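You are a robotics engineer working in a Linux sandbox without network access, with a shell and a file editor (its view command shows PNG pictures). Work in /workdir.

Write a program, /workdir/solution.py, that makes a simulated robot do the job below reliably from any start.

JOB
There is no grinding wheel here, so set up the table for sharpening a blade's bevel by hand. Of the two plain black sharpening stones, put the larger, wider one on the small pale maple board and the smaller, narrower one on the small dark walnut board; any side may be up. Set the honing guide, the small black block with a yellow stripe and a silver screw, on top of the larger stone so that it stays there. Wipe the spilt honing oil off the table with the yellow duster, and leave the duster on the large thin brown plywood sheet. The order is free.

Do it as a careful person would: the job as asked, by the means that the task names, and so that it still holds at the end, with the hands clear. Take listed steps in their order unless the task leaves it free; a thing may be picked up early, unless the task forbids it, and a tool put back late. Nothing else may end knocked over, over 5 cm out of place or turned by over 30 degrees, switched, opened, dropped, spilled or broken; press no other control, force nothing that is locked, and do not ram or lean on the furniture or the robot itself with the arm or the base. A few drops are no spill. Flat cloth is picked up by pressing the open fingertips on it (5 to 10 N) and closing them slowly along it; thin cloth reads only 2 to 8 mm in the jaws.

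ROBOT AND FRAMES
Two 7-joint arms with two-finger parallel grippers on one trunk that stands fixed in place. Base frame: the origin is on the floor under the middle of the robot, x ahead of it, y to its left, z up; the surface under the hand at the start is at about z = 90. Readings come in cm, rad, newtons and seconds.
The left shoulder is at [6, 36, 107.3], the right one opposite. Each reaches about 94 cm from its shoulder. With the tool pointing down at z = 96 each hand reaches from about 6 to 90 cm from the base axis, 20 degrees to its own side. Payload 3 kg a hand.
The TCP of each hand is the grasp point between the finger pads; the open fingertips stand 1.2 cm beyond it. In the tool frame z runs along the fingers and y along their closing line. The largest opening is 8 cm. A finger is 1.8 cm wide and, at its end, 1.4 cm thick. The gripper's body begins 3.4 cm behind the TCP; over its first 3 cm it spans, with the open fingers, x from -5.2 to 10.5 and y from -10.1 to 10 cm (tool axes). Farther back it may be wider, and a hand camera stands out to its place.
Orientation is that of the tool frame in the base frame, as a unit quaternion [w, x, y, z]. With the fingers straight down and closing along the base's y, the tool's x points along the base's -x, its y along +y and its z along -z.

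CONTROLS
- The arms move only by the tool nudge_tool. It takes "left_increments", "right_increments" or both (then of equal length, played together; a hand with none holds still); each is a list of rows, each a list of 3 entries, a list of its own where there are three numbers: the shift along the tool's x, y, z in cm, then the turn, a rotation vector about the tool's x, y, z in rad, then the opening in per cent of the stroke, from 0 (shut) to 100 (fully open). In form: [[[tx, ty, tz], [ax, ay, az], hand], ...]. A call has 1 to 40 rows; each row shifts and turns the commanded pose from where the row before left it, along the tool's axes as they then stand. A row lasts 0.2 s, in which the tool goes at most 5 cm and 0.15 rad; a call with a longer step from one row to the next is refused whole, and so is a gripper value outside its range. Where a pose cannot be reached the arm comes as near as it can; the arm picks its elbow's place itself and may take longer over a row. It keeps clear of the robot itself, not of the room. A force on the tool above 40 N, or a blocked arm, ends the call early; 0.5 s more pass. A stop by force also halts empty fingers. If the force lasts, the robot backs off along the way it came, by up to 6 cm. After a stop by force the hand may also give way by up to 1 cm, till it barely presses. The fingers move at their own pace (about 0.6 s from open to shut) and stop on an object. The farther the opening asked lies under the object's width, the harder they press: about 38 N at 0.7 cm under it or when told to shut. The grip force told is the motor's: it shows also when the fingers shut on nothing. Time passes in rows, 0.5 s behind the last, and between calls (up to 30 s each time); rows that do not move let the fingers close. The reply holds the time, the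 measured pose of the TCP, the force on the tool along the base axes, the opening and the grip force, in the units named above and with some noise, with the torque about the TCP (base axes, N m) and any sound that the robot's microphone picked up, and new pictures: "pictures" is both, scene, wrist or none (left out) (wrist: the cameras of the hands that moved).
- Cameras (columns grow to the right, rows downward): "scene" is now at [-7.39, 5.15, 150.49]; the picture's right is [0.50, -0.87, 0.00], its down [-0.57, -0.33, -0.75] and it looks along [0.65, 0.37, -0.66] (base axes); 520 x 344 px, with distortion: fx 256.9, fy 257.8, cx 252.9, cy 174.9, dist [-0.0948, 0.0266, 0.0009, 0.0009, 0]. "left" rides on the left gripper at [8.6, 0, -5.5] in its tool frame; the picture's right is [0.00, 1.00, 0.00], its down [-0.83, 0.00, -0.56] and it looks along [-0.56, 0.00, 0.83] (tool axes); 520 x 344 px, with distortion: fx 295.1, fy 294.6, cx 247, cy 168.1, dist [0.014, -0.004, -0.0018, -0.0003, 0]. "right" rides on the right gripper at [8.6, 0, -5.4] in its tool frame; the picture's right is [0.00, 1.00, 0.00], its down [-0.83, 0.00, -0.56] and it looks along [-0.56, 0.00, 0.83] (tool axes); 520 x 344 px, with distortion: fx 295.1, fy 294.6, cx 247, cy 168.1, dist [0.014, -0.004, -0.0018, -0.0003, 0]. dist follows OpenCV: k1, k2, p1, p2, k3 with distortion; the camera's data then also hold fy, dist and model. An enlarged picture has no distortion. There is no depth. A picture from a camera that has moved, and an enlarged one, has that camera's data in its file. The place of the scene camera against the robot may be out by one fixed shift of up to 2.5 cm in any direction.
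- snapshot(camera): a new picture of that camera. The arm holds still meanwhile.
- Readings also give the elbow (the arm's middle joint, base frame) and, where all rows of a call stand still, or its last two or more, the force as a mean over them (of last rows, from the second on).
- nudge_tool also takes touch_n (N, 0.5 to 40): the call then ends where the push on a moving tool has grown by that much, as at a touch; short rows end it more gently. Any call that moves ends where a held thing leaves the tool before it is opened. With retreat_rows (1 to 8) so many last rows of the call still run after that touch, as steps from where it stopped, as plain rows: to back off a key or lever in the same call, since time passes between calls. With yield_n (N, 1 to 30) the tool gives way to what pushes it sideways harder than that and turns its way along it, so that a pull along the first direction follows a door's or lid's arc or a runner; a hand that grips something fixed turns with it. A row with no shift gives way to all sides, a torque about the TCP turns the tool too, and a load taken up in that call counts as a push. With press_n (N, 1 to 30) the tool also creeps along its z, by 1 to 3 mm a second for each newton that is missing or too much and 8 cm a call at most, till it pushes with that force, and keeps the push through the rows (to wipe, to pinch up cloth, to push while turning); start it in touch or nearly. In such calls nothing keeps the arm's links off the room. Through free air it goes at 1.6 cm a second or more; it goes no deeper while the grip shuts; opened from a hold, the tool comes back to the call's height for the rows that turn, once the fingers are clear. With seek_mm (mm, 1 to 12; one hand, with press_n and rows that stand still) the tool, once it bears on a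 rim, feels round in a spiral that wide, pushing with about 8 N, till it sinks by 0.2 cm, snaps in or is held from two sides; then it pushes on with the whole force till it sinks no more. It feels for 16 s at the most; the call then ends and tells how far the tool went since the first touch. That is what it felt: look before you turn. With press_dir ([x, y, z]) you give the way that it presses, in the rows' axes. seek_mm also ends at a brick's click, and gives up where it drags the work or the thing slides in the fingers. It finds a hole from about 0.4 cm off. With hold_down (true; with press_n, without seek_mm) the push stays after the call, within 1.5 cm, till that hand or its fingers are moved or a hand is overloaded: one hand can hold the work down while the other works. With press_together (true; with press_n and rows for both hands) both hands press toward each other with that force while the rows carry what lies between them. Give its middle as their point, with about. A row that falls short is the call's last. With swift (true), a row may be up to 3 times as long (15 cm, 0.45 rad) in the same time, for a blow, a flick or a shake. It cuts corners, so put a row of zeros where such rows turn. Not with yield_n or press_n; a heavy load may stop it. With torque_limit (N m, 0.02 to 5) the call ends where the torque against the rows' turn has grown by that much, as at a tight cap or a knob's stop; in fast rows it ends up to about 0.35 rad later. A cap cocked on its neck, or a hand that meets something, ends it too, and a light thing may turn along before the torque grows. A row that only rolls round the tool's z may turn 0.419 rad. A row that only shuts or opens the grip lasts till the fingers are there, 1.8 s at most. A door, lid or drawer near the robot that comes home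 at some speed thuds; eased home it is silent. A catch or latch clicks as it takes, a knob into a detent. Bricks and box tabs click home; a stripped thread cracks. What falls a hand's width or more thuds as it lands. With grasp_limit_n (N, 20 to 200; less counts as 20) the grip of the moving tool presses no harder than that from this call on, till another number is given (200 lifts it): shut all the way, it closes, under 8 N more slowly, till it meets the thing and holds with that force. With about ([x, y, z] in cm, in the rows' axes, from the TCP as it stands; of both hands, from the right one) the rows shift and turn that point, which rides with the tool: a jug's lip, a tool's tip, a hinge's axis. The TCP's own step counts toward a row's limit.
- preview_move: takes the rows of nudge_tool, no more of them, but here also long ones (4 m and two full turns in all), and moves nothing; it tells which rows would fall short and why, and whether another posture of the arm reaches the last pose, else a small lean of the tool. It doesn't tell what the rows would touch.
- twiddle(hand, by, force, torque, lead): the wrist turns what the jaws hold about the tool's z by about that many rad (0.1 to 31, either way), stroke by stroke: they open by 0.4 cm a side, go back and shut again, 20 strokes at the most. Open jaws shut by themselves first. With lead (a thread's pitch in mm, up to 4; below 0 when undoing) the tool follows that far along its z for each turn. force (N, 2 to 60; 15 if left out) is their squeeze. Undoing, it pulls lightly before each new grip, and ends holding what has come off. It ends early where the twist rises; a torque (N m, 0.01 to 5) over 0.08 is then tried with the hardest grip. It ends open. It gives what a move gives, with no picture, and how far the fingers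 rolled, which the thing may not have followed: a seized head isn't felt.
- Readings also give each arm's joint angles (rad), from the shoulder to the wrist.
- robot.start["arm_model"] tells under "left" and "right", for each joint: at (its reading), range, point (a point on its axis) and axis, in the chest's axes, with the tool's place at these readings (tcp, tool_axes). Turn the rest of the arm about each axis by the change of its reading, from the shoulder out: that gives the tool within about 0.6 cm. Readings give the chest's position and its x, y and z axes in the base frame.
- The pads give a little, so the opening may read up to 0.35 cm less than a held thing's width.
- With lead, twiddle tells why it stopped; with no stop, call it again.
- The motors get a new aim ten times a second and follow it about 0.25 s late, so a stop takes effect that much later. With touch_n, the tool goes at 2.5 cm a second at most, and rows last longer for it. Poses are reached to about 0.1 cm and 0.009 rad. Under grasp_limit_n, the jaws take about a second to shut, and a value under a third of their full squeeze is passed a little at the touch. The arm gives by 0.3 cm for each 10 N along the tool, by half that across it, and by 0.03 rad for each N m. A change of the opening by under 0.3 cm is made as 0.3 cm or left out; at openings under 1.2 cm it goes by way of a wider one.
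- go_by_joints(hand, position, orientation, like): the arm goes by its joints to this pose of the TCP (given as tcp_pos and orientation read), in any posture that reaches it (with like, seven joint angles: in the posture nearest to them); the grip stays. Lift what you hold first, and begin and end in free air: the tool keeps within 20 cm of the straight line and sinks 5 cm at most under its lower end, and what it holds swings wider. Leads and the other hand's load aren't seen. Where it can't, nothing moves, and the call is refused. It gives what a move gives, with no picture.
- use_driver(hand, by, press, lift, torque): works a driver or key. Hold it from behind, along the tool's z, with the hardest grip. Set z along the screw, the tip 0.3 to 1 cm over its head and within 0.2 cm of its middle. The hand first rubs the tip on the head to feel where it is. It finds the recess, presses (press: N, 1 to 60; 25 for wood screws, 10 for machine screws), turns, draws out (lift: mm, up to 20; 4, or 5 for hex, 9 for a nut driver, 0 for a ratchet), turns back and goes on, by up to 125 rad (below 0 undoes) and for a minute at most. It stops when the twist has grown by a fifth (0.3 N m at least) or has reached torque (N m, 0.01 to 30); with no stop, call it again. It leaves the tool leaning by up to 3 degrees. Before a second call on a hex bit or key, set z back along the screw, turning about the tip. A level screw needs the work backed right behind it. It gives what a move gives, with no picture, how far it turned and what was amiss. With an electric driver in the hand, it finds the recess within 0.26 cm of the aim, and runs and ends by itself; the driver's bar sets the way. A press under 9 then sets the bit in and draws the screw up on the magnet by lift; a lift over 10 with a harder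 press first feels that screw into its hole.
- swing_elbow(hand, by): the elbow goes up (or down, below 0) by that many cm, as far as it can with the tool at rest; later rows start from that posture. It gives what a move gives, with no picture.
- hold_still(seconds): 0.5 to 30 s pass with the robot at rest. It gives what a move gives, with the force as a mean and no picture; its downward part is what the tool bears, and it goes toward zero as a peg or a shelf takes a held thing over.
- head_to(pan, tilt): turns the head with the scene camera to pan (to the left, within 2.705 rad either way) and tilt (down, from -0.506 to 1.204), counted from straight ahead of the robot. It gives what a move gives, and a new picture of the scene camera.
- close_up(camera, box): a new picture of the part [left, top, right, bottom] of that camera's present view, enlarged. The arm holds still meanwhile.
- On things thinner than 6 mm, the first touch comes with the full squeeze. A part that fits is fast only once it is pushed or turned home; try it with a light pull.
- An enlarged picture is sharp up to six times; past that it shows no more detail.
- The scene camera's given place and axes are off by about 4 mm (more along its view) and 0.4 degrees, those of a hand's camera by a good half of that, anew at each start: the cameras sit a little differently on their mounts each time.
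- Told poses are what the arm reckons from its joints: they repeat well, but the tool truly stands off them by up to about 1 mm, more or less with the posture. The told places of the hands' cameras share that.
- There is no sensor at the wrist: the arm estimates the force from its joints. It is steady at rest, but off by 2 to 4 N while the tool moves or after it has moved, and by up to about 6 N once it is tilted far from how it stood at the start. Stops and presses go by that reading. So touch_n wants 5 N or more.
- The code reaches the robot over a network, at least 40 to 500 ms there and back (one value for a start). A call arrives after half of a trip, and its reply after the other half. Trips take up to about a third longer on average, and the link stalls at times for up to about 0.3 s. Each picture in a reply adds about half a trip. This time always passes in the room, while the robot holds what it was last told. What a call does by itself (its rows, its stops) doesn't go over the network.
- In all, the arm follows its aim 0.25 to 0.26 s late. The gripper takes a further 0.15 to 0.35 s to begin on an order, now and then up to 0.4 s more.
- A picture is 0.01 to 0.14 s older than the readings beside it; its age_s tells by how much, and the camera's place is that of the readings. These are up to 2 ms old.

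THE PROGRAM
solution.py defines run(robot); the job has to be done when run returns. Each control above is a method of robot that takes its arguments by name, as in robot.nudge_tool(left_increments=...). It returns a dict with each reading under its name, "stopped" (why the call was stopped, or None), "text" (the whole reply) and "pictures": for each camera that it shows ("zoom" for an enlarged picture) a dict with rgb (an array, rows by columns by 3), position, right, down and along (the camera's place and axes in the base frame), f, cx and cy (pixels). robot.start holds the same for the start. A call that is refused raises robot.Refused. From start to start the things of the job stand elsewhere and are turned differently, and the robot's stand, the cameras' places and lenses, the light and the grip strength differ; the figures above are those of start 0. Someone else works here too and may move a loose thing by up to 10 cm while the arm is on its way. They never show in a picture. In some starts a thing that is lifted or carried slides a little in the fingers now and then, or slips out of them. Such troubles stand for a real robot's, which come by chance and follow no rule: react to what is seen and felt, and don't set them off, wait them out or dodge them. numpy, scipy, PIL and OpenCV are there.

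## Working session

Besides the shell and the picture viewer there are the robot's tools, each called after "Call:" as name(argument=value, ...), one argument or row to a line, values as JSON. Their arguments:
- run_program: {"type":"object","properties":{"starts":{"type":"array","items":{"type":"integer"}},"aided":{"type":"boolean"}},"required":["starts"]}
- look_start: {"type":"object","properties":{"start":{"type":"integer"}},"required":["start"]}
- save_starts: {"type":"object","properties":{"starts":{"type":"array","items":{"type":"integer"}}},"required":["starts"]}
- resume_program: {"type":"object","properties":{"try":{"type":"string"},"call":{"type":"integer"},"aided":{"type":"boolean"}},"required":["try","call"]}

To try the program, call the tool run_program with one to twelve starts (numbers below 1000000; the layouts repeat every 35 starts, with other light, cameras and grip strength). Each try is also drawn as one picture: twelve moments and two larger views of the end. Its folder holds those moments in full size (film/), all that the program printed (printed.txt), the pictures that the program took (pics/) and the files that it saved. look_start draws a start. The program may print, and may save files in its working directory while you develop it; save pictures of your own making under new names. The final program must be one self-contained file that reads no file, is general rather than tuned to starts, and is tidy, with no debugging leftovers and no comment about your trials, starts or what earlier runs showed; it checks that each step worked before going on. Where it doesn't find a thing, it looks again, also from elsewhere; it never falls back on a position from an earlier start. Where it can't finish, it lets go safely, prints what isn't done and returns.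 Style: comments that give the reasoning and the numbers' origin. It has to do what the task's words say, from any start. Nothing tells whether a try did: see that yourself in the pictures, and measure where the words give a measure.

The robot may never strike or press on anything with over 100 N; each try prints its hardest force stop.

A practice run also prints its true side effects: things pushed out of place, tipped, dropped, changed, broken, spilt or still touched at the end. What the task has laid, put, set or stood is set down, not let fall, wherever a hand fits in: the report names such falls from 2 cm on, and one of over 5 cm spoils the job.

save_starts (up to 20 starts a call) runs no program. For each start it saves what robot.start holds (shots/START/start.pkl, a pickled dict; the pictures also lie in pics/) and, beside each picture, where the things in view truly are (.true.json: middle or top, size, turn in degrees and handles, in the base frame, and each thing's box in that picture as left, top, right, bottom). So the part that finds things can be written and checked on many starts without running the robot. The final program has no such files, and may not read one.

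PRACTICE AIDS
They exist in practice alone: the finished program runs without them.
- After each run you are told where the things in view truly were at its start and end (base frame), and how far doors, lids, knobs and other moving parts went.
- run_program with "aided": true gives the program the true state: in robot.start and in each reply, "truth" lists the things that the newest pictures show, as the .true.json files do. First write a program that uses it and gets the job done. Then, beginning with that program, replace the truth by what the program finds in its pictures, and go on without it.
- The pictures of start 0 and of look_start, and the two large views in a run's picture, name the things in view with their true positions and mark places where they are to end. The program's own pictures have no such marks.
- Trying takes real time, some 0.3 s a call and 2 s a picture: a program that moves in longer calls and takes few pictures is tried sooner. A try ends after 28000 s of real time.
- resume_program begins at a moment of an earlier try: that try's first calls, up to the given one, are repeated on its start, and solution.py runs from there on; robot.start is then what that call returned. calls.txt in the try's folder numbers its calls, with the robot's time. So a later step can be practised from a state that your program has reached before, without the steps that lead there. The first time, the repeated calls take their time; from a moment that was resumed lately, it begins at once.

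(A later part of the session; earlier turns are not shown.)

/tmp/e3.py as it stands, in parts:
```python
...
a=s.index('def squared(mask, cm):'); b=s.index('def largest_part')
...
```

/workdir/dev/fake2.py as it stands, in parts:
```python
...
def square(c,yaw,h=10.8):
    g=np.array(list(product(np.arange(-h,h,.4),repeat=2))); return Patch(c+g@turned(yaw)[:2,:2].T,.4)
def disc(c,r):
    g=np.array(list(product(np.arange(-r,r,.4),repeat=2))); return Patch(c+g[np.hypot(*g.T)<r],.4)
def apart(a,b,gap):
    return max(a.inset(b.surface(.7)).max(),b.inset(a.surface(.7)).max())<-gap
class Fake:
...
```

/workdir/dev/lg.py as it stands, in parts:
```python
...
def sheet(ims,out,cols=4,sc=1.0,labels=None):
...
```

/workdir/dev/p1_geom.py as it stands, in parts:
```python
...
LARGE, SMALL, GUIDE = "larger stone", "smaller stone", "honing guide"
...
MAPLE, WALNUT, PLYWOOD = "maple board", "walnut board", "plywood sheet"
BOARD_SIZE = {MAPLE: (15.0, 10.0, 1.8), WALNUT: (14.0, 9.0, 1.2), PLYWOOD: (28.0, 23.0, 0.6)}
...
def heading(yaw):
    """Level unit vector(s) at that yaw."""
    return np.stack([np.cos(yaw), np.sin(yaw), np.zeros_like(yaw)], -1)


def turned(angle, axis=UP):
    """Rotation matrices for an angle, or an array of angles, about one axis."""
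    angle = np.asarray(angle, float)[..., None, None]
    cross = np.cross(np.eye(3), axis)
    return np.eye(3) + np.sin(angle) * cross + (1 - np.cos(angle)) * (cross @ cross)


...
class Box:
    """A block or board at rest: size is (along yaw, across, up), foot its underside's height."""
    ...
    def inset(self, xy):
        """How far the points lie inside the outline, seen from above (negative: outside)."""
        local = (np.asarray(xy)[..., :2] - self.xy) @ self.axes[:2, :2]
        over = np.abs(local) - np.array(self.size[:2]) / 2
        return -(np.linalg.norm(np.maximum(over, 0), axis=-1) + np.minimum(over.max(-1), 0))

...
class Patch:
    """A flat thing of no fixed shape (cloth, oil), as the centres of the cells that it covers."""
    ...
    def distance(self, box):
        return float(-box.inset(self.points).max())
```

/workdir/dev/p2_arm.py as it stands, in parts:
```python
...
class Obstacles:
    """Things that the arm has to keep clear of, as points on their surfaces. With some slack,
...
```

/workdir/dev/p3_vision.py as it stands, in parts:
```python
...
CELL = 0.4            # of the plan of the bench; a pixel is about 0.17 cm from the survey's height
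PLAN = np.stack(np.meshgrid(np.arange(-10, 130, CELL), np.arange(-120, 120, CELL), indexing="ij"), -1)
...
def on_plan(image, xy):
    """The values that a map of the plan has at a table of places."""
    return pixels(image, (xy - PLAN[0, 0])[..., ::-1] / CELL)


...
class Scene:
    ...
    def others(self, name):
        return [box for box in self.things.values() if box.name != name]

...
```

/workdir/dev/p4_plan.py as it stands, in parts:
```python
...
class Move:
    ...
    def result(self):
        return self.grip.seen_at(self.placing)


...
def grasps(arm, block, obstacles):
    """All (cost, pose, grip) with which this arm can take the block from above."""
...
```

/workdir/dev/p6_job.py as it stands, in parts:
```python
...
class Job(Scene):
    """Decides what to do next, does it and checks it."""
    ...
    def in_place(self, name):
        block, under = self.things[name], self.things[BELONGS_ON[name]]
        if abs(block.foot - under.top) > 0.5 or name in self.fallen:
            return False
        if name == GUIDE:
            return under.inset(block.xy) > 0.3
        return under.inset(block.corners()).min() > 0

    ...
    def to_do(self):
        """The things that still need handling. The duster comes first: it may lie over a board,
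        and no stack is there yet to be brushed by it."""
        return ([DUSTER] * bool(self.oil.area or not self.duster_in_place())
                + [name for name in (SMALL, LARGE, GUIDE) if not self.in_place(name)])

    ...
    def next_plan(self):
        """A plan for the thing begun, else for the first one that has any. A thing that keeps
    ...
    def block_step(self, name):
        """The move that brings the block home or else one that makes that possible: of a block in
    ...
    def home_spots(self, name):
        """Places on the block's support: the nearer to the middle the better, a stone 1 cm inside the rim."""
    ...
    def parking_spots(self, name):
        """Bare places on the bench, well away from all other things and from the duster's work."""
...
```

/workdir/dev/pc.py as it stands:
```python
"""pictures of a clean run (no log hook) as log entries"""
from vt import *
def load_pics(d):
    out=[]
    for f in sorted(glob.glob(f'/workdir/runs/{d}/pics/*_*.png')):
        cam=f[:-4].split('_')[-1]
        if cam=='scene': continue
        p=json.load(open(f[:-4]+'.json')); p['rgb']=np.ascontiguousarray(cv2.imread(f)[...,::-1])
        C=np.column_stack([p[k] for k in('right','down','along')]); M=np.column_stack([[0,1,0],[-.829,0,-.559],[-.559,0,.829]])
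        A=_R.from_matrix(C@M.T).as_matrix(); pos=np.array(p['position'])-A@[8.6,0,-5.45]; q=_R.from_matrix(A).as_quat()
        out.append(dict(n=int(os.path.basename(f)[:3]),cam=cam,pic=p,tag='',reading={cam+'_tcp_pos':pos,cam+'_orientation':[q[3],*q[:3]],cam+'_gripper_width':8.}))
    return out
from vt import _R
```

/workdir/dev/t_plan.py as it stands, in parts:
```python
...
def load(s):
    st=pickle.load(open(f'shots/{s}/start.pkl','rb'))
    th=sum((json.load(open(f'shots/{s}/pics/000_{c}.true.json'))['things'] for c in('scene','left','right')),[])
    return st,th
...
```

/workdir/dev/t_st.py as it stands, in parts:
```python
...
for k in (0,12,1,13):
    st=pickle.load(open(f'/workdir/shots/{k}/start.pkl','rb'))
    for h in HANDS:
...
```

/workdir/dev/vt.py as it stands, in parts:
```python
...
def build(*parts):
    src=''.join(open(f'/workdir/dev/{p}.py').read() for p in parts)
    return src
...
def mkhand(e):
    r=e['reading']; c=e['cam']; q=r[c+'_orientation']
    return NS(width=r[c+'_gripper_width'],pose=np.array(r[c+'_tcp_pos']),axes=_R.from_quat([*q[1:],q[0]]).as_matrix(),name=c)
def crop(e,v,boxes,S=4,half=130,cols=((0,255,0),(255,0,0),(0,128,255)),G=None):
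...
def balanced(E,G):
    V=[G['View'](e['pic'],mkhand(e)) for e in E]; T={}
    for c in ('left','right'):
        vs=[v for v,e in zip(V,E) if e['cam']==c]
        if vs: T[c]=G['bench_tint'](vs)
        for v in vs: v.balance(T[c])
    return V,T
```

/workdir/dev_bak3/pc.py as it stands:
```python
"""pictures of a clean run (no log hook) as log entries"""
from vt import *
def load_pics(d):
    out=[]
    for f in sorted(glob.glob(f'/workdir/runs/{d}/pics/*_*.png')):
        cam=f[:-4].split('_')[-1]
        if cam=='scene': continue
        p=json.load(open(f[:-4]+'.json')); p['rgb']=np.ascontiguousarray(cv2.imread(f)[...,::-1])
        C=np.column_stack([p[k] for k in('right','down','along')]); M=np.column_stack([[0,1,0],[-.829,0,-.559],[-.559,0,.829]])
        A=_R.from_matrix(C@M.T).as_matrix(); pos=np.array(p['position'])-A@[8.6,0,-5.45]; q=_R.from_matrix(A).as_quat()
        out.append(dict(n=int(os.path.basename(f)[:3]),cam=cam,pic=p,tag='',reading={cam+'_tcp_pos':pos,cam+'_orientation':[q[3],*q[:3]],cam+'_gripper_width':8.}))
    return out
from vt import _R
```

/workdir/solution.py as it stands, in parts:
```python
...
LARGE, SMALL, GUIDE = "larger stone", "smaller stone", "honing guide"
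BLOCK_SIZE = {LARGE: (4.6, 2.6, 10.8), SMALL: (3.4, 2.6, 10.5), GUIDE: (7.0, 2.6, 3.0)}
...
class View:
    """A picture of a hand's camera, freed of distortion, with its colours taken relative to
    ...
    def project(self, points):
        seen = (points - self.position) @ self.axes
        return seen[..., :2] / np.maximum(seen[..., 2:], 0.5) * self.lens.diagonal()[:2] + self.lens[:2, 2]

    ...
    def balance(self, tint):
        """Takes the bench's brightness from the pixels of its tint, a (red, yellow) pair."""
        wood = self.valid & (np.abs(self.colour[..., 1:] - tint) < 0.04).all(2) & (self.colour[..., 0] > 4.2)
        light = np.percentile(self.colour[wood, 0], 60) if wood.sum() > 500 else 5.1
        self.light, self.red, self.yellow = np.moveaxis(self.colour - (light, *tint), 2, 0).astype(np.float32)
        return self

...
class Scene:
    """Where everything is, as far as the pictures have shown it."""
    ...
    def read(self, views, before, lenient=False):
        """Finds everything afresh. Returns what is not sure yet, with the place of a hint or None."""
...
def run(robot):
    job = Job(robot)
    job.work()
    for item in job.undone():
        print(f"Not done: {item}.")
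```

Call:
run_program(
  starts=[59,60,32,33,34,55,56,57,58,61,62,64],
)

```text
start 59: the program ran to its end; ended at 430 s after 198 calls; force stops 0; side effects: none; picture: runs/013_start59/film.png
truly, at the start (base frame, cm): sharpening stone middle [33.8, 8.8, 95.4], turned 101.0 degrees; figured maple sample middle [48.5, 37.4, 90.9], turned 57.0 degrees; sharpening stone middle [26.5, 51.0, 95.2], turned 20.0 degrees; walnut cover plate middle [47.4, 57.7, 90.6], turned -14.0 degrees; honing guide middle [27.5, 10.0, 92.2], turned -79.0 degrees; yellow duster middle [47.2, 75.2, 90.5], its own corners [[34.0, 84.3, 90.6], [38.3, 63.2, 90.4], [59.4, 66.2, 90.5], [57.1, 87.1, 90.6]], 94% lying open; thin plywood offcut middle [49.4, 10.7, 90.3], turned 0.0 degrees
truly, at the end (base frame, cm): sharpening stone middle [48.4, 37.4, 97.2], turned 104.0 degrees; figured maple sample middle [48.5, 37.4, 90.9], turned 57.0 degrees; sharpening stone middle [40.4, 45.0, 91.7], turned 128.0 degrees; walnut cover plate middle [47.4, 57.7, 90.6], turned -14.0 degrees; honing guide middle [48.4, 37.7, 104.8], turned -78.0 degrees; yellow duster middle [48.4, 11.5, 92.8], its own corners [[49.2, 18.6, 90.9], [48.0, 13.1, 90.9], [47.1, 1.2, 90.9], [51.0, 7.1, 91.0]], 27% lying open; thin plywood offcut middle [49.4, 10.7, 90.3], turned 0.0 degrees
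truly, parts that move: bevel tongue turns from 0 (shut) to 175 (open) degrees: 9 at the start, 9 to 9 on the way, 9 at the end
Trouble: the left hand stopped in row 5 (left hand): the held thing left the tool; the commanded pose is now the measured one.
Not done: the smaller stone is not on the walnut board.

start 60: the program ran to its end; ended at 300 s after 149 calls; force stops 0; side effects: none; picture: runs/013_start60/film.png
truly, at the start (base frame, cm): sharpening stone middle [31.3, 20.3, 95.4], turned 3.0 degrees; figured maple sample middle [48.3, 40.7, 90.9], turned 77.0 degrees; sharpening stone middle [33.5, 49.4, 95.2], turned -104.0 degrees; walnut cover plate middle [50.7, 60.8, 90.6], turned -18.0 degrees; honing guide middle [22.1, 11.6, 92.2], turned 65.0 degrees; yellow duster middle [42.2, 80.0, 90.4], its own corners [[29.1, 89.3, 90.6], [32.6, 68.0, 90.5], [54.7, 71.3, 90.5], [52.0, 92.0, 90.6]], 96% lying open; thin plywood offcut middle [47.0, 18.0, 90.3], turned 0.0 degrees
truly, at the end (base frame, cm): sharpening stone middle [48.2, 40.4, 97.2], turned 2.0 degrees; figured maple sample middle [48.3, 40.7, 90.9], turned 77.0 degrees; sharpening stone middle [50.2, 60.8, 96.4], turned -94.0 degrees; walnut cover plate middle [50.7, 60.8, 90.6], turned -18.0 degrees; honing guide middle [48.3, 40.2, 104.8], turned 179.0 degrees; yellow duster middle [45.4, 18.7, 92.5], its own corners [[43.4, 23.3, 90.9], [44.8, 13.7, 90.8], [48.4, 20.0, 90.8], [45.9, 24.2, 90.9]], 36% lying open; thin plywood offcut middle [47.0, 18.0, 90.3], turned 0.0 degrees
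truly, parts that move: bevel tongue turns from 0 (shut) to 175 (open) degrees: 9 at the start, 9 to 9 on the way, 9 at the end; bevel locking knob turns from 0 (shut) to 120 (open) degrees: 0 at the start, 0 to 0 on the way, 0 at the end

start 32: the program ran to its end; ended at 347 s after 132 calls; force stops 0; side effects: none; picture: runs/013_start32/film.png
truly, at the start (base frame, cm): sharpening stone middle [51.4, 6.0, 95.4], turned -168.0 degrees; figured maple sample middle [74.2, -5.5, 90.9], turned 115.0 degrees; sharpening stone middle [63.3, 5.9, 95.2], turned 169.0 degrees; walnut cover plate middle [82.7, 12.6, 90.6], turned -40.0 degrees; honing guide middle [43.6, -4.7, 92.2], turned 43.0 degrees; yellow duster middle [93.6, 26.8, 90.4], its own corners [[90.8, 42.6, 90.6], [78.6, 24.9, 90.5], [96.0, 11.9, 90.5], [108.9, 28.2, 90.6]], 94% lying open; thin plywood offcut middle [53.0, -20.5, 90.3], turned -45.0 degrees
truly, at the end (base frame, cm): sharpening stone middle [74.2, -5.5, 97.2], turned -171.0 degrees; figured maple sample middle [74.2, -5.5, 90.9], turned 115.0 degrees; sharpening stone middle [82.9, 12.8, 96.4], turned 168.0 degrees; walnut cover plate middle [82.7, 12.6, 90.6], turned -40.0 degrees; honing guide middle [74.3, -5.3, 104.8], turned 2.0 degrees; yellow duster middle [53.4, -22.2, 92.9], its own corners [[50.4, -14.4, 90.9], [46.4, -27.8, 90.9], [53.0, -17.0, 90.9], [56.5, -21.8, 90.9]], 29% lying open; thin plywood offcut middle [53.0, -20.5, 90.3], turned -45.0 degrees

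start 33: the program ran to its end; ended at 456 s after 178 calls; force stops 0; side effects: none; picture: runs/013_start33/film.png
truly, at the start (base frame, cm): sharpening stone middle [38.3, -27.0, 95.4], turned -147.0 degrees; figured maple sample middle [75.7, -29.0, 90.9], turned -135.0 degrees; sharpening stone middle [76.7, -12.2, 95.2], turned 75.0 degrees; walnut cover plate middle [84.9, -21.2, 90.6], turned -135.0 degrees; honing guide middle [62.0, -24.0, 92.2], turned 171.0 degrees; yellow duster middle [97.0, 2.0, 90.4], its own corners [[94.3, 17.8, 90.6], [81.8, 0.3, 90.5], [99.7, -13.0, 90.5], [112.4, 3.5, 90.6]], 96% lying open; thin plywood offcut middle [56.6, -45.2, 90.3], turned -45.0 degrees
truly, at the end (base frame, cm): sharpening stone middle [75.9, -28.9, 97.2], turned 1.0 degrees; figured maple sample middle [75.7, -29.0, 90.9], turned -135.0 degrees; sharpening stone middle [85.1, -20.9, 96.4], turned 89.0 degrees; walnut cover plate middle [84.9, -21.2, 90.6], turned -135.0 degrees; honing guide middle [68.1, -18.1, 91.3], turned -157.0 degrees; yellow duster middle [57.9, -44.1, 92.5], its own corners [[56.3, -46.2, 91.8], [48.8, -44.9, 92.5], [51.3, -42.8, 90.9], [61.1, -45.0, 90.9]], 28% lying open; thin plywood offcut middle [56.6, -45.2, 90.3], turned -45.0 degrees
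truly, parts that move: bevel tongue turns from 0 (shut) to 175 (open) degrees: 9 at the start, 9 to 9 on the way, 9 at the end
Trouble: the right hand stopped in row 12 (right hand): the held thing left the tool; the commanded pose is now the measured one.
Not done: the honing guide is not on the larger stone.

start 34: the program ran to its end; ended at 335 s after 141 calls; force stops 0; side effects: none; picture: runs/013_start34/film.png
truly, at the start (base frame, cm): sharpening stone middle [73.5, -17.9, 95.4], turned 52.0 degrees; figured maple sample middle [70.4, -34.0, 90.9], turned -60.0 degrees; sharpening stone middle [58.3, -7.1, 95.2], turned 135.0 degrees; walnut cover plate middle [81.3, -24.7, 90.6], turned -135.0 degrees; honing guide middle [58.3, -28.2, 92.2], turned -68.0 degrees; yellow duster middle [93.5, -1.5, 90.4], its own corners [[90.8, 14.3, 90.6], [78.2, -3.2, 90.5], [96.1, -16.5, 90.5], [108.9, 0.0, 90.6]], 96% lying open; thin plywood offcut middle [50.8, -45.5, 90.3], turned 44.0 degrees
truly, at the end (base frame, cm): sharpening stone middle [70.5, -33.9, 97.2], turned 45.0 degrees; figured maple sample middle [70.4, -34.0, 90.9], turned -60.0 degrees; sharpening stone middle [81.4, -24.6, 96.4], turned 135.0 degrees; walnut cover plate middle [81.3, -24.7, 90.6], turned -135.0 degrees; honing guide middle [70.7, -34.0, 104.8], turned -137.0 degrees; yellow duster middle [50.4, -46.1, 92.2], its own corners [[47.1, -43.9, 90.9], [43.0, -40.8, 90.9], [41.5, -47.9, 90.9], [55.1, -46.3, 90.9]], 32% lying open; thin plywood offcut middle [50.8, -45.5, 90.3], turned 44.0 degrees; guitar drawing middle [87.9, -61.5, 90.1], its own corners [[115.2, -3.3, 91.8], [33.7, -89.7, 97.1], [61.0, -118.8, 91.9], [144.8, -32.4, 92.2]],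 100% lying open
truly, parts that move: bevel tongue turns from 0 (shut) to 175 (open) degrees: 9 at the start, 9 to 9 on the way, 9 at the end

start 55: the program ran to its end; ended at 279 s after 129 calls; force stops 0; side effects: none; picture: runs/013_start55/film.png
truly, at the start (base frame, cm): sharpening stone middle [45.4, 31.8, 95.4], turned 10.0 degrees; figured maple sample middle [64.0, 33.0, 90.9], turned -90.0 degrees; sharpening stone middle [51.1, 35.3, 95.2], turned -93.0 degrees; walnut cover plate middle [57.6, 48.4, 90.6], turned 28.0 degrees; honing guide middle [43.9, 11.8, 92.2], turned 95.0 degrees; yellow duster middle [57.2, 70.0, 90.4], its own corners [[44.1, 79.3, 90.6], [47.6, 58.0, 90.5], [69.7, 61.3, 90.5], [67.0, 82.0, 90.6]], 96% lying open; thin plywood offcut middle [62.0, 8.0, 90.3], turned 0.0 degrees
truly, at the end (base frame, cm): sharpening stone middle [63.8, 33.1, 97.2], turned 1.0 degrees; figured maple sample middle [64.0, 33.0, 90.9], turned -90.0 degrees; sharpening stone middle [57.2, 48.4, 96.4], turned -92.0 degrees; walnut cover plate middle [57.6, 48.4, 90.6], turned 28.0 degrees; honing guide middle [63.7, 33.1, 104.8], turned -177.0 degrees; yellow duster middle [62.1, 8.5, 92.6], its own corners [[66.3, 6.8, 90.9], [61.3, 15.5, 91.2], [53.1, 11.7, 91.0], [67.9, 1.7, 91.2]], 36% lying open; thin plywood offcut middle [62.0, 8.0, 90.3], turned 0.0 degrees
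truly, parts that move: bevel tongue turns from 0 (shut) to 175 (open) degrees: 9 at the start, 9 to 9 on the way, 9 at the end; bevel locking knob turns from 0 (shut) to 120 (open) degrees: 0 at the start, 0 to 0 on the way, 0 at the end

start 56: the program ran to its end; ended at 401 s after 176 calls; force stops 0; side effects: none; picture: runs/013_start56/film.png
truly, at the start (base frame, cm): sharpening stone middle [44.6, -21.2, 95.4], turned 110.0 degrees; figured maple sample middle [65.0, -12.6, 90.9], turned -44.0 degrees; sharpening stone middle [79.3, -3.1, 95.2], turned -157.0 degrees; walnut cover plate middle [84.4, -14.5, 90.6], turned -52.0 degrees; honing guide middle [53.5, -6.9, 92.2], turned -126.0 degrees; yellow duster middle [93.5, 5.5, 90.4], its own corners [[90.8, 21.4, 90.6], [78.2, 3.9, 90.5], [96.1, -9.5, 90.5], [108.9, 7.1, 90.6]], 96% lying open; thin plywood offcut middle [53.0, -41.7, 90.3], turned -45.0 degrees
truly, at the end (base frame, cm): sharpening stone middle [65.3, -12.5, 97.2], turned 76.0 degrees; figured maple sample middle [65.0, -12.6, 90.9], turned -45.0 degrees; sharpening stone middle [84.4, -14.2, 96.4], turned -172.0 degrees; walnut cover plate middle [84.4, -14.5, 90.6], turned -52.0 degrees; honing guide middle [65.3, -13.1, 103.9], turned -19.0 degrees; yellow duster middle [52.9, -41.9, 92.3], its own corners [[51.3, -36.1, 90.9], [45.1, -39.8, 92.2], [47.7, -35.8, 90.9], [56.7, -45.1, 90.9]], 29% lying open; thin plywood offcut middle [53.0, -41.7, 90.3], turned -45.0 degrees
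truly, parts that move: bevel locking knob turns from 0 (shut) to 120 (open) degrees: 0 at the start, 0 to 0 on the way, 0 at the end; bevel tongue turns from 0 (shut) to 175 (open) degrees: 9 at the start, 9 to 9 on the way, 9 at the end
Trouble: the right hand stopped in row 12 (right hand): the held thing left the tool; the commanded pose is now the measured one.

start 57: the program ran to its end; ended at 302 s after 135 calls; force stops 0; side effects: none; picture: runs/013_start57/film.png
truly, at the start (base frame, cm): sharpening stone middle [39.5, -10.2, 95.4], turned -140.0 degrees; figured maple sample middle [71.7, -5.8, 90.9], turned -137.0 degrees; sharpening stone middle [59.0, 8.4, 95.2], turned -111.0 degrees; walnut cover plate middle [82.3, 10.8, 90.6], turned -178.0 degrees; honing guide middle [46.9, 7.6, 92.2], turned -29.0 degrees; yellow duster middle [93.5, 26.8, 90.4], its own corners [[90.8, 42.6, 90.6], [78.2, 25.1, 90.5], [96.1, 11.7, 90.5], [108.9, 28.3, 90.6]], 96% lying open; thin plywood offcut middle [53.0, -20.5, 90.3], turned -45.0 degrees
truly, at the end (base frame, cm): sharpening stone middle [71.6, -6.0, 97.2], turned -137.0 degrees; figured maple sample middle [71.7, -5.8, 90.9], turned -137.0 degrees; sharpening stone middle [82.7, 10.7, 96.4], turned -104.0 degrees; walnut cover plate middle [82.3, 10.8, 90.6], turned -178.0 degrees; honing guide middle [71.8, -6.1, 104.8], turned 39.0 degrees; yellow duster middle [52.3, -22.3, 92.9], its own corners [[46.2, -18.7, 90.9], [45.1, -25.0, 91.0], [49.7, -19.2, 91.0], [57.0, -20.6, 90.8]], 26% lying open; thin plywood offcut middle [53.0, -20.5, 90.3], turned -45.0 degrees
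truly, parts that move: bevel tongue turns from 0 (shut) to 175 (open) degrees: 9 at the start, 9 to 9 on the way, 9 at the end; bevel locking knob turns from 0 (shut) to 120 (open) degrees: 0 at the start, 0 to 0 on the way, 0 at the end

start 58: the program ran to its end; ended at 316 s after 140 calls; force stops 0; side effects: none; picture: runs/013_start58/film.png
truly, at the start (base frame, cm): sharpening stone middle [53.7, -14.1, 95.4], turned -135.0 degrees; figured maple sample middle [72.1, -25.4, 90.9], turned -135.0 degrees; sharpening stone middle [60.1, -7.8, 95.2], turned -135.0 degrees; walnut cover plate middle [81.3, -17.7, 90.6], turned -135.0 degrees; honing guide middle [43.8, -19.8, 92.2], turned -135.0 degrees; yellow duster middle [93.5, 5.5, 90.4], its own corners [[90.8, 21.4, 90.6], [78.2, 3.9, 90.5], [96.1, -9.5, 90.5], [108.9, 7.1, 90.6]], 96% lying open; thin plywood offcut middle [53.0, -41.7, 90.3], turned -45.0 degrees
truly, at the end (base frame, cm): sharpening stone middle [72.7, -25.5, 97.2], turned -135.0 degrees; figured maple sample middle [72.1, -25.4, 90.9], turned -135.0 degrees; sharpening stone middle [81.7, -17.3, 96.4], turned 14.0 degrees; walnut cover plate middle [81.3, -17.7, 90.6], turned -135.0 degrees; honing guide middle [72.9, -25.7, 104.8], turned -141.0 degrees; yellow duster middle [51.7, -41.3, 92.6], its own corners [[49.7, -36.1, 90.9], [43.9, -42.9, 90.9], [48.2, -40.0, 90.9], [56.4, -37.0, 90.9]], 27% lying open; thin plywood offcut middle [53.0, -41.7, 90.3], turned -45.0 degrees; guitar drawing middle [87.9, -54.4, 90.1], its own corners [[115.2, 3.8, 91.8], [33.7, -82.6, 97.1], [61.0, -111.7, 91.9], [144.8, -25.3, 92.2]], 100% lying open
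truly, parts that move: bevel tongue turns from 0 (shut) to 175 (open) degrees: 9 at the start, 9 to 9 on the way, 9 at the end

start 61: the program ran to its end; ended at 348 s after 146 calls; force stops 0; side effects: none; picture: runs/013_start61/film.png
truly, at the start (base frame, cm): sharpening stone middle [40.1, -29.6, 95.4], turned -59.0 degrees; figured maple sample middle [69.3, -21.5, 90.9], turned -63.0 degrees; sharpening stone middle [62.9, 0.2, 95.2], turned 109.0 degrees; walnut cover plate middle [81.7, -8.1, 90.6], turned -96.0 degrees; honing guide middle [47.0, -18.0, 92.2], turned 138.0 degrees; yellow duster middle [93.5, 5.6, 90.4], its own corners [[90.8, 21.4, 90.6], [78.5, 3.6, 90.5], [96.0, -9.4, 90.5], [108.9, 7.1, 90.6]], 95% lying open; thin plywood offcut middle [53.0, -41.7, 90.3], turned -45.0 degrees
truly, at the end (base frame, cm): sharpening stone middle [69.2, -21.6, 97.2], turned -78.0 degrees; figured maple sample middle [69.3, -21.5, 90.9], turned -63.0 degrees; sharpening stone middle [81.2, -9.3, 96.4], turned 111.0 degrees; walnut cover plate middle [81.2, -9.2, 90.6], turned -86.0 degrees; honing guide middle [69.3, -21.4, 104.8], turned 105.0 degrees; yellow duster middle [54.9, -42.5, 92.2], its own corners [[50.9, -42.4, 90.9], [45.9, -39.4, 90.9], [48.0, -44.1, 90.9], [58.5, -44.4, 90.9]], 30% lying open; thin plywood offcut middle [53.0, -41.7, 90.3], turned -45.0 degrees
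truly, parts that move: bevel tongue turns from 0 (shut) to 175 (open) degrees: 9 at the start, 9 to 9 on the way, 9 at the end

start 62: the program ran to its end; ended at 309 s after 136 calls; force stops 0; side effects: none; picture: runs/013_start62/film.png
truly, at the start (base frame, cm): sharpening stone middle [54.5, -12.6, 95.4], turned 14.0 degrees; figured maple sample middle [64.8, -27.5, 90.9], turned -154.0 degrees; sharpening stone middle [69.0, -16.0, 95.2], turned -151.0 degrees; walnut cover plate middle [83.4, -22.5, 90.6], turned 143.0 degrees; honing guide middle [41.7, -29.0, 92.2], turned 39.0 degrees; yellow duster middle [93.5, -1.5, 90.4], its own corners [[90.8, 14.3, 90.6], [78.2, -3.2, 90.5], [96.1, -16.5, 90.5], [108.9, 0.0, 90.6]], 96% lying open; thin plywood offcut middle [49.9, -47.6, 90.3], turned 46.0 degrees
truly, at the end (base frame, cm): sharpening stone middle [64.8, -27.4, 97.2], turned 12.0 degrees; figured maple sample middle [64.8, -27.5, 90.9], turned -154.0 degrees; sharpening stone middle [83.6, -22.7, 96.4], turned -112.0 degrees; walnut cover plate middle [83.4, -22.5, 90.6], turned 143.0 degrees; honing guide middle [64.8, -27.5, 104.8], turned 12.0 degrees; yellow duster middle [51.3, -47.0, 92.3], its own corners [[46.4, -48.9, 90.9], [41.4, -44.2, 90.9], [48.5, -54.1, 90.9], [55.6, -46.6, 90.8]], 32% lying open; thin plywood offcut middle [49.9, -47.6, 90.3], turned 46.0 degrees
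truly, parts that move: bevel tongue turns from 0 (shut) to 175 (open) degrees: 9 at the start, 9 to 9 on the way, 9 at the end

start 64: the program ran to its end; ended at 351 s after 146 calls; force stops 0; side effects: none; picture: runs/013_start64/film.png
truly, at the start (base frame, cm): sharpening stone middle [45.9, -34.7, 95.4], turned -112.0 degrees; figured maple sample middle [69.9, -24.5, 90.9], turned -99.0 degrees; sharpening stone middle [81.0, -8.2, 95.2], turned 175.0 degrees; walnut cover plate middle [89.6, -17.6, 90.6], turned -29.0 degrees; honing guide middle [63.9, -6.0, 92.2], turned 99.0 degrees; yellow duster middle [97.0, 2.0, 90.4], its own corners [[94.3, 17.8, 90.6], [81.8, 0.3, 90.5], [99.7, -13.0, 90.5], [112.4, 3.5, 90.6]], 96% lying open; thin plywood offcut middle [56.6, -45.2, 90.3], turned -45.0 degrees
truly, at the end (base frame, cm): sharpening stone middle [69.9, -24.6, 97.2], turned -113.0 degrees; figured maple sample middle [69.9, -24.5, 90.9], turned -99.0 degrees; sharpening stone middle [89.6, -17.6, 96.4], turned -179.0 degrees; walnut cover plate middle [89.6, -17.6, 90.6], turned -29.0 degrees; honing guide middle [69.7, -24.6, 104.8], turned 67.0 degrees; yellow duster middle [58.0, -45.3, 92.5], its own corners [[55.2, -47.3, 91.3], [50.5, -39.9, 90.9], [53.4, -41.1, 90.9], [59.3, -47.9, 90.8]], 27% lying open; thin plywood offcut middle [56.6, -45.2, 90.3], turned -45.0 degrees
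truly, parts that move: bevel tongue turns from 0 (shut) to 175 (open) degrees: 9 at the start, 9 to 9 on the way, 9 at the end
```

```bash
cd /workdir; cp solution.py dev/solution_v2.py
cd dev; cat > t_end.py <<'E'
"""last survey of a clean run: what is seen, and the pictures with outlines"""
from pc import *
exec(build('p1_geom','p2_arm','p3_vision'))
ims=[];lab=[]
for d in sys.argv[1:]:
    L=load_pics(d); V,T=balanced(L[:8],globals()); S=Scene()
    print(d,' '.join(f"{e['n']}{e['cam'][0]}{e['reading'][e['cam']+'_tcp_pos'][2]:.0f}" for e in L))
    E=[e for e in L if e['reading'][e['cam']+'_tcp_pos'][2]>133][-7:]
    V=[View(e['pic'],mkhand(e)).balance(T[e['cam']]) for e in E]
    print(list(S.read(V,{}))); [print('  ',n,b.xy.round(1),b.size,round(np.degrees(b.yaw)),b.foot) for n,b in S.things.items()]
    c=S.things[LARGE].centre; k=0
    for e,v in sorted(zip(E,V),key=lambda p:np.linalg.norm(p[1].project(c)-(260,130)))[:3]:
        ims.append(crop(e,v,[S.things[n] for n in BLOCK_SIZE],S=1.6,half=220)); lab.append(d)
sheet(ims,'end.png',cols=3,labels=lab)
E
python3 t_end.py 013_start59 013_start33
```

```text
013_start59 0l122 0r126 6r134 8r134 10r134 11l134 14l134 16l134 19l134 22r122 24r122 28l122 31l122 35l119 39l104 41l98 53l104 59l119 63l106 94l134 96l134 98l134 100l134 101r134 103r134 106r134 110l119 113l104 115l98 127l134 129l134 131l134 133l134 134r134 136r134 138r134 142l119 145l106 147l99 152l103 159l108 162l119 165l100 168l92 172l107 179l113 186l134 188l134 190l134 192l134 193r134 195r134 197r134 203l134 205l134 207l134 209l134 210r134 212r134 214r134 220r134 222r134 224r134 225l134 227l134 229l134 231l134
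[]
   maple board [48.9 37.2] (15.0, 10.0, 1.8) 148 90.0
   walnut board [47.5 57.9] (14.0, 9.0, 1.2) 76 90.0
   plywood sheet [49.3 10.8] (28.0, 23.0, 0.6) 89 90.0
   larger stone [48.5 37.6] (4.6, 2.6, 10.8) 105 91.8
   smaller stone [40.5 45.2] (2.6, 10.5, 3.4) 125 90.0
   honing guide [48.4 37.8] (7.0, 2.6, 3.0) 104 102.6
013_start33 0l127 0r120 6l134 8l134 11l134 12r134 14r134 17r134 19r134 23r119 27r106 30r98 35r102 43r107 49r119 53r106 85r134 87r134 89r134 91r134 93l134 95l134 97l134 101r119 104r106 106r99 111r103 118r108 122r119 125r100 132r134 134r134 136r134 138r134 139l134 141l134 144l134 147r119 151r100 153r92 164r134 166r134 168r134 170r134 171l134 174l134 176l134 182l134 184l134 186l134 187r134 189r134 191r134 193r134 199l134 201l134 203l134 204r134 206r134 208r134 210r134
[]
   maple board [ 75.3 -29.4] (15.0, 10.0, 1.8) 136 90.0
   walnut board [ 84.  -21.1] (14.0, 9.0, 1.2) 135 90.0
   plywood sheet [ 56.2 -45.7] (28.0, 23.0, 0.6) 45 90.0
   larger stone [ 75.9 -29.2] (4.6, 2.6, 10.8) 3 91.8
   smaller stone [ 84.5 -21.2] (3.4, 2.6, 10.5) 116 91.2
   honing guide [ 68.1 -19.1] (3.0, 7.0, 2.6) 112 90.0
```

View /workdir/view/end.png

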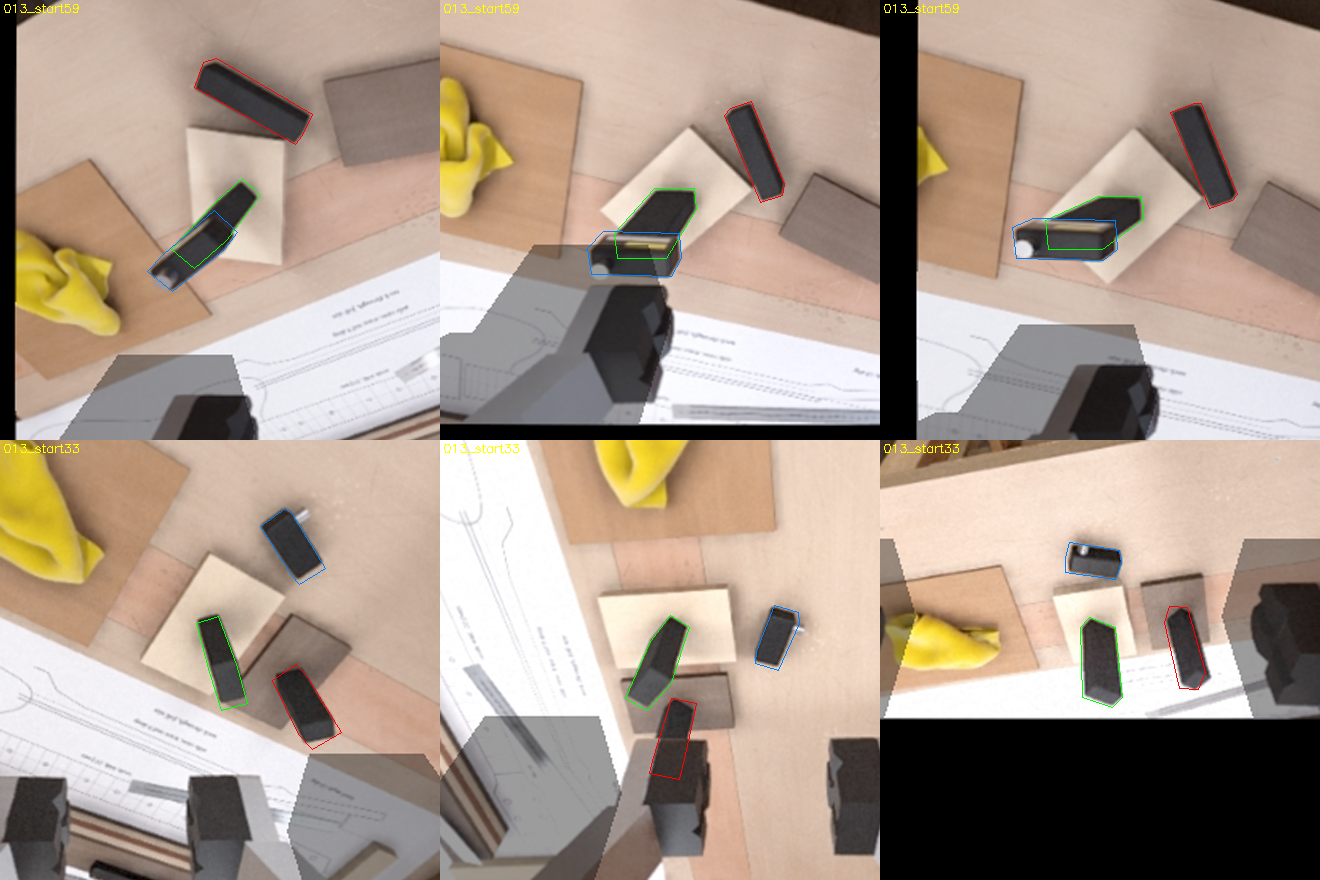

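```bash
cd /workdir/dev; cat > t_np.py <<'E'
import sys; sys.argv=['x']
from fake2 import *
def mk(k,things,cloth_a,cloth_c,first):
    f=Fake(k); j=Job(f); j.things={n:Box(n,s,np.array(xy),np.radians(y),ft) for n,(s,xy,y,ft) in things.items()}
    j.cloth=disc(j.things[PLYWOOD].xy,7); j.oil=Patch([],.1); j.spill=disc(np.array(cloth_c)+turned(np.radians(cloth_a))[:2,:2]@(-15.4,-18.5),3)
    j.bench=cv2.convexHull(np.array([*first,cloth_c,j.spill.xy,*(j.things[n].xy for n in BOARD_SIZE)],np.float32)); return j
B=BOARD_SIZE
J={59:mk(18,{MAPLE:(B[MAPLE],(48.5,37.4),147,90),WALNUT:(B[WALNUT],(47.4,57.7),76,90),PLYWOOD:(B[PLYWOOD],(49.4,10.7),90,90),LARGE:((4.6,2.6,10.8),(48.4,37.4),104,91.8),SMALL:((2.6,10.5,3.4),(40.4,45),128,90),GUIDE:((7,2.6,3),(27.5,10),-79,90)},0,(47.2,75.2),[(33.8,8.8),(26.5,51),(27.5,10)]),
33:mk(13,{MAPLE:(B[MAPLE],(75.7,-29),135,90),WALNUT:(B[WALNUT],(84.9,-21.2),135,90),PLYWOOD:(B[PLYWOOD],(56.6,-45.2),45,90),LARGE:((4.6,2.6,10.8),(75.9,-28.9),1,91.8),SMALL:((3.4,2.6,10.5),(85.1,-20.9),89,91.2),GUIDE:((3.0,7.0,2.6),(68.1,-18.6),113,90)},-45,(97,2),[(38.3,-27),(76.7,-12.2),(62,-24)])}
if __name__=='__main__':
  for k,name in((59,SMALL),(33,GUIDE)):
    j=J[k]; print(k,len(j.home_spots(name)),len(j.parking_spots(name)))
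    for gone in ([],[LARGE],[SMALL] if k==33 else [GUIDE],[MAPLE],[LARGE,MAPLE]):
        ob=Obstacles([b for b in j.others(name) if b.name not in gone])
        print(' without',gone,[(a.hand[0],round(c,1),round(np.degrees(p[3])),round(np.degrees(p[4]))) for a in j.arms for c,p,g in grasps(a,j.things[name],ob)][:7])
    t=time.time(); m=j.block_step(name); print(' step',m and (m.grip.block.name,m.result.xy),time.time()-t)
E
python3 t_np.py
```

```text
59 5 87
 without [] []
 without ['larger stone'] []
 without ['honing guide'] []
 without ['maple board'] []
 without ['larger stone', 'maple board'] [('l', 0.7, 38, -22), ('l', 1.0, 38, -12), ('l', 1.6, -142, 0), ('l', 1.6, 38, 0), ('l', 1.7, -142, 12), ('l', 2.2, 38, -31), ('r', 4.4, 218, -31)]
 step None 1.8339967727661133
33 5 172
 without [] []
 without ['larger stone'] []
 without ['smaller stone'] []
 without ['maple board'] [('l', 4.4, -157, -39)]
 without ['larger stone', 'maple board'] [('l', 2.7, -157, -31), ('l', 2.7, -157, -39), ('r', 0.0, 23, 0), ('r', 0.4, 203, 0), ('r', 0.9, 23, -12), ('r', 0.9, 23, 12), ('r', 1.4, 203, -12)]
 step None 16.454203605651855
```

Call:
save_starts(
  starts=[20,21,22,23,24,25,26,27,28,29,30,31,32,33,34],
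)

```text
shots/20: start.pkl, pics/000_scene.true.json, pics/000_right.true.json, pics/000_left.true.json
shots/21: start.pkl, pics/000_scene.true.json, pics/000_right.true.json, pics/000_left.true.json
shots/22: start.pkl, pics/000_scene.true.json, pics/000_right.true.json, pics/000_left.true.json
shots/23: start.pkl, pics/000_scene.true.json, pics/000_right.true.json, pics/000_left.true.json
shots/24: start.pkl, pics/000_scene.true.json, pics/000_right.true.json, pics/000_left.true.json
shots/25: start.pkl, pics/000_scene.true.json, pics/000_right.true.json, pics/000_left.true.json
shots/26: start.pkl, pics/000_scene.true.json, pics/000_right.true.json, pics/000_left.true.json
shots/27: start.pkl, pics/000_scene.true.json, pics/000_right.true.json, pics/000_left.true.json
shots/28: start.pkl, pics/000_scene.true.json, pics/000_right.true.json, pics/000_left.true.json
shots/29: start.pkl, pics/000_scene.true.json, pics/000_right.true.json, pics/000_left.true.json
shots/30: start.pkl, pics/000_scene.true.json, pics/000_right.true.json, pics/000_left.true.json
shots/31: start.pkl, pics/000_scene.true.json, pics/000_right.true.json, pics/000_left.true.json
shots/32: start.pkl, pics/000_scene.true.json, pics/000_right.true.json, pics/000_left.true.json
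shots/33: start.pkl, pics/000_scene.true.json, pics/000_right.true.json, pics/000_left.true.json
shots/34: start.pkl, pics/000_scene.true.json, pics/000_right.true.json, pics/000_left.true.json
```

```bash
cd /workdir
nproc; free -g | head -2; for d in runs/01[0123]_*; do grep -l "left the tool" $d/printed.txt; done 2>/dev/null | tr '\n' ' '
```

```text
2
               total        used        free      shared  buff/cache   available
Mem:               3           0           3           0           0           3
runs/010_start1/printed.txt runs/010_start11/printed.txt runs/010_start13/printed.txt runs/010_start4/printed.txt runs/011_start89/printed.txt runs/013_start33/printed.txt runs/013_start56/printed.txt runs/013_start59/printed.txt 
```

```bash
cd /workdir/dev; cat > mc.py <<'E'
"""Monte Carlo of slip landings and mover events, planning only. usage: mc.py 'range(..)' [v]"""
import sys
ARG=sys.argv[:]; from fake2 import *
def layout(k):
    st=pickle.load(open(f'/workdir/shots/{k}/start.pkl','rb')); B={}
    for t in sum((json.load(open(f'/workdir/shots/{k}/pics/000_{c}.true.json'))['things'] for c in('scene','left','right')),[]):
        name=NM.get(t['name']) or (t['name']=='sharpening stone' and (LARGE if max(t['size'])>10.65 else SMALL))
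        if name: B[name]=Box(name,{**BOARD_SIZE,**BLOCK_SIZE}[name],np.array(t['centre'][:2]),np.radians(t['yaw']+90*(name in BOARD_SIZE)),90.)
        if 'duster' in t['name']: c=np.array(t['centre'][:2])
    if k==24 and SMALL not in B: B[SMALL]=Box(SMALL,BLOCK_SIZE[SMALL],np.array([26.5,51.]),.35,90.)
    if k==25 and GUIDE not in B: B[GUIDE]=Box(GUIDE,BLOCK_SIZE[GUIDE],np.array([22.1,11.6]),1.13,90.)
    assert len(B)==6,(k,list(B))
    a=0 if c[1]>50 else -np.pi/4; R=turned(a)[:2,:2]
    j=Job(types.SimpleNamespace(start=st)); j.things=B; j.cloth=square(c,a+.15); j.oil=j.spill=disc(c+R@(-16.4,-17.5),3.1); j.R0,j.c=R,c
    x,y=np.moveaxis((PLAN-c)@R,2,0); zone=(x>-22.8)&(x<19)&(y>-71)&(y<25)|(B[PLYWOOD].inset(PLAN)>0)
    j.footing=((ndimage.distance_transform_edt(zone)-ndimage.distance_transform_edt(~zone))*CELL).astype(np.float32)
    j.bench=cv2.convexHull(np.array([t.xy for t in(*B.values(),j.cloth,j.oil)],np.float32)); return j
def apply(j,p,r):
    if isinstance(p,Dusting):
        j.cloth=disc(p.lay[:2],7); j.oil=Patch([],.1); return 'du'
    b=p.result; push=not isinstance(p,Move)
    j.things={**j.things,b.name:replace(b,xy=b.xy+r.normal(0,.4 if push else .15,2),yaw=b.yaw+r.normal(0,.15 if push else .03))}
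    if not push: j.fallen.discard(b.name)
    return p.arm.hand[0]+':'+b.name[:2]+('-push' if push else '' if j.in_place(b.name) else '-park')
def nominal(k):
    f=f'/tmp/mc_nom{k}.pkl'
    if not os.path.exists(f):
        j=layout(k); out=[]; r=np.random.default_rng(0)
        while p:=j.next_plan():
            if isinstance(p,Move): out.append(({n:(b.size,b.xy,b.yaw,b.foot) for n,b in j.things.items()},j.cloth.points,j.oil.points,p.grip.block.name,p.result.xy,j.goal))
            apply(j,p,r)
        assert not j.to_do(),k; pickle.dump(out,open(f,'wb'))
    return pickle.load(open(f,'rb'))
def case(n):
    k=n%35; r=np.random.default_rng(n); nom=nominal(k); j=layout(k)
    th,cl,oil,name,to,j.goal=nom[r.integers(len(nom))]; j.things={m:Box(m,*x) for m,x in th.items()}; j.cloth=Patch(cl,.4); j.oil=Patch(oil,.4)
    b=j.things[name]; others=j.others(name); x,y,z=BLOCK_SIZE[name]; at=b.xy+r.uniform(.1,1)*(to-b.xy)
    for i in range(900):
        size=[(x,y,z),(z,x,y),(y,z,x)][r.integers(3) if name==GUIDE else 1+r.integers(2)] if name!=GUIDE else [(x,y,z),(z,x,y),(z,x,y)][r.integers(3)]
        yaw=r.uniform(0,6.3); m=replace(b,size=size,xy=at+r.normal(0,1.5+i*.02,2)+(name!=GUIDE)*5*heading(yaw+np.pi/2*(size[1]>size[0]))[:2],yaw=yaw,foot=90.)
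        on=[o for o in others if not apart(m,o,0.05)]
        if on_plan(j.footing,m.xy[None,None])[0,0]>2 and j.cloth.distance(m)>0 and (not on or len(on)==1 and on[0].name in BOARD_SIZE and on[0].inset(m.xy)>1): break
    j.things[name]=replace(m,foot=on[0].top if on else 90.); j.fallen.add(name); return j,name,r
def solve(j,r):
    steps=[]
    while len(steps)<16 and (p:=j.next_plan()): steps.append(apply(j,p,r))
    return steps
if __name__=='__main__':
    for n in list(eval(ARG[1]))[int(ARG[-2])::int(ARG[-1])]:
        j,name,r=case(n); b=j.things[name]; t=time.time(); steps=solve(j,r)
        print(n,'FAIL' if j.to_do() else 'ok',name[:2],b.size,b.xy.round().astype(int),'z%.1f'%b.foot,'%.0fs'%(time.time()-t),*steps,flush=True)
E
cat > mcbg.sh <<'E'
cd /workdir/dev; export OMP_NUM_THREADS=1 OPENBLAS_NUM_THREADS=1
python3 mc.py "$1" 0 2 > /tmp/$2.a 2>&1 & python3 mc.py "$1" 1 2 > /tmp/$2.b 2>&1; wait; sort -n /tmp/$2.a /tmp/$2.b > /tmp/$2.txt; grep -c ' ok ' /tmp/$2.txt; grep -v ' ok ' /tmp/$2.txt | cut -c1-170
E
sh mcbg.sh "range(70)" mc0
```

```text
Still running in the background as job /tmp/bash_jobs.1000/bcf9aeae39df (pid 8793).
```

```bash
sort -n /tmp/mc0.a /tmp/mc0.b | cut -c1-130 | grep -v ' ok '; cat /tmp/mc0.a /tmp/mc0.b | wc -l
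```

```text
0 FAIL ho (3.0, 7.0, 2.6) [48 17] z90.0 16s
3 FAIL ho (3.0, 7.0, 2.6) [53  1] z90.0 30s
5 FAIL ho (3.0, 7.0, 2.6) [60  3] z91.8 640s
6 FAIL sm (2.6, 10.5, 3.4) [77  3] z90.0 19s l:la r:ho
7 FAIL ho (3.0, 7.0, 2.6) [62 28] z91.8 443s
12 FAIL la (10.8, 4.6, 2.6) [33 40] z91.8 6s r:ho
14 FAIL sm (2.6, 10.5, 3.4) [64  8] z90.0 56s du r:la r:ho
30 FAIL sm (10.5, 3.4, 2.6) [ 79 -12] z90.0 67s r:la r:ho
32 FAIL ho (7.0, 2.6, 3.0) [63 -6] z90.0 42s
34 FAIL la (10.8, 4.6, 2.6) [ 75 -35] z91.8 66s r:sm du r:ho
36 FAIL sm (10.5, 3.4, 2.6) [86 12] z91.2 5s du r:ho
24
```

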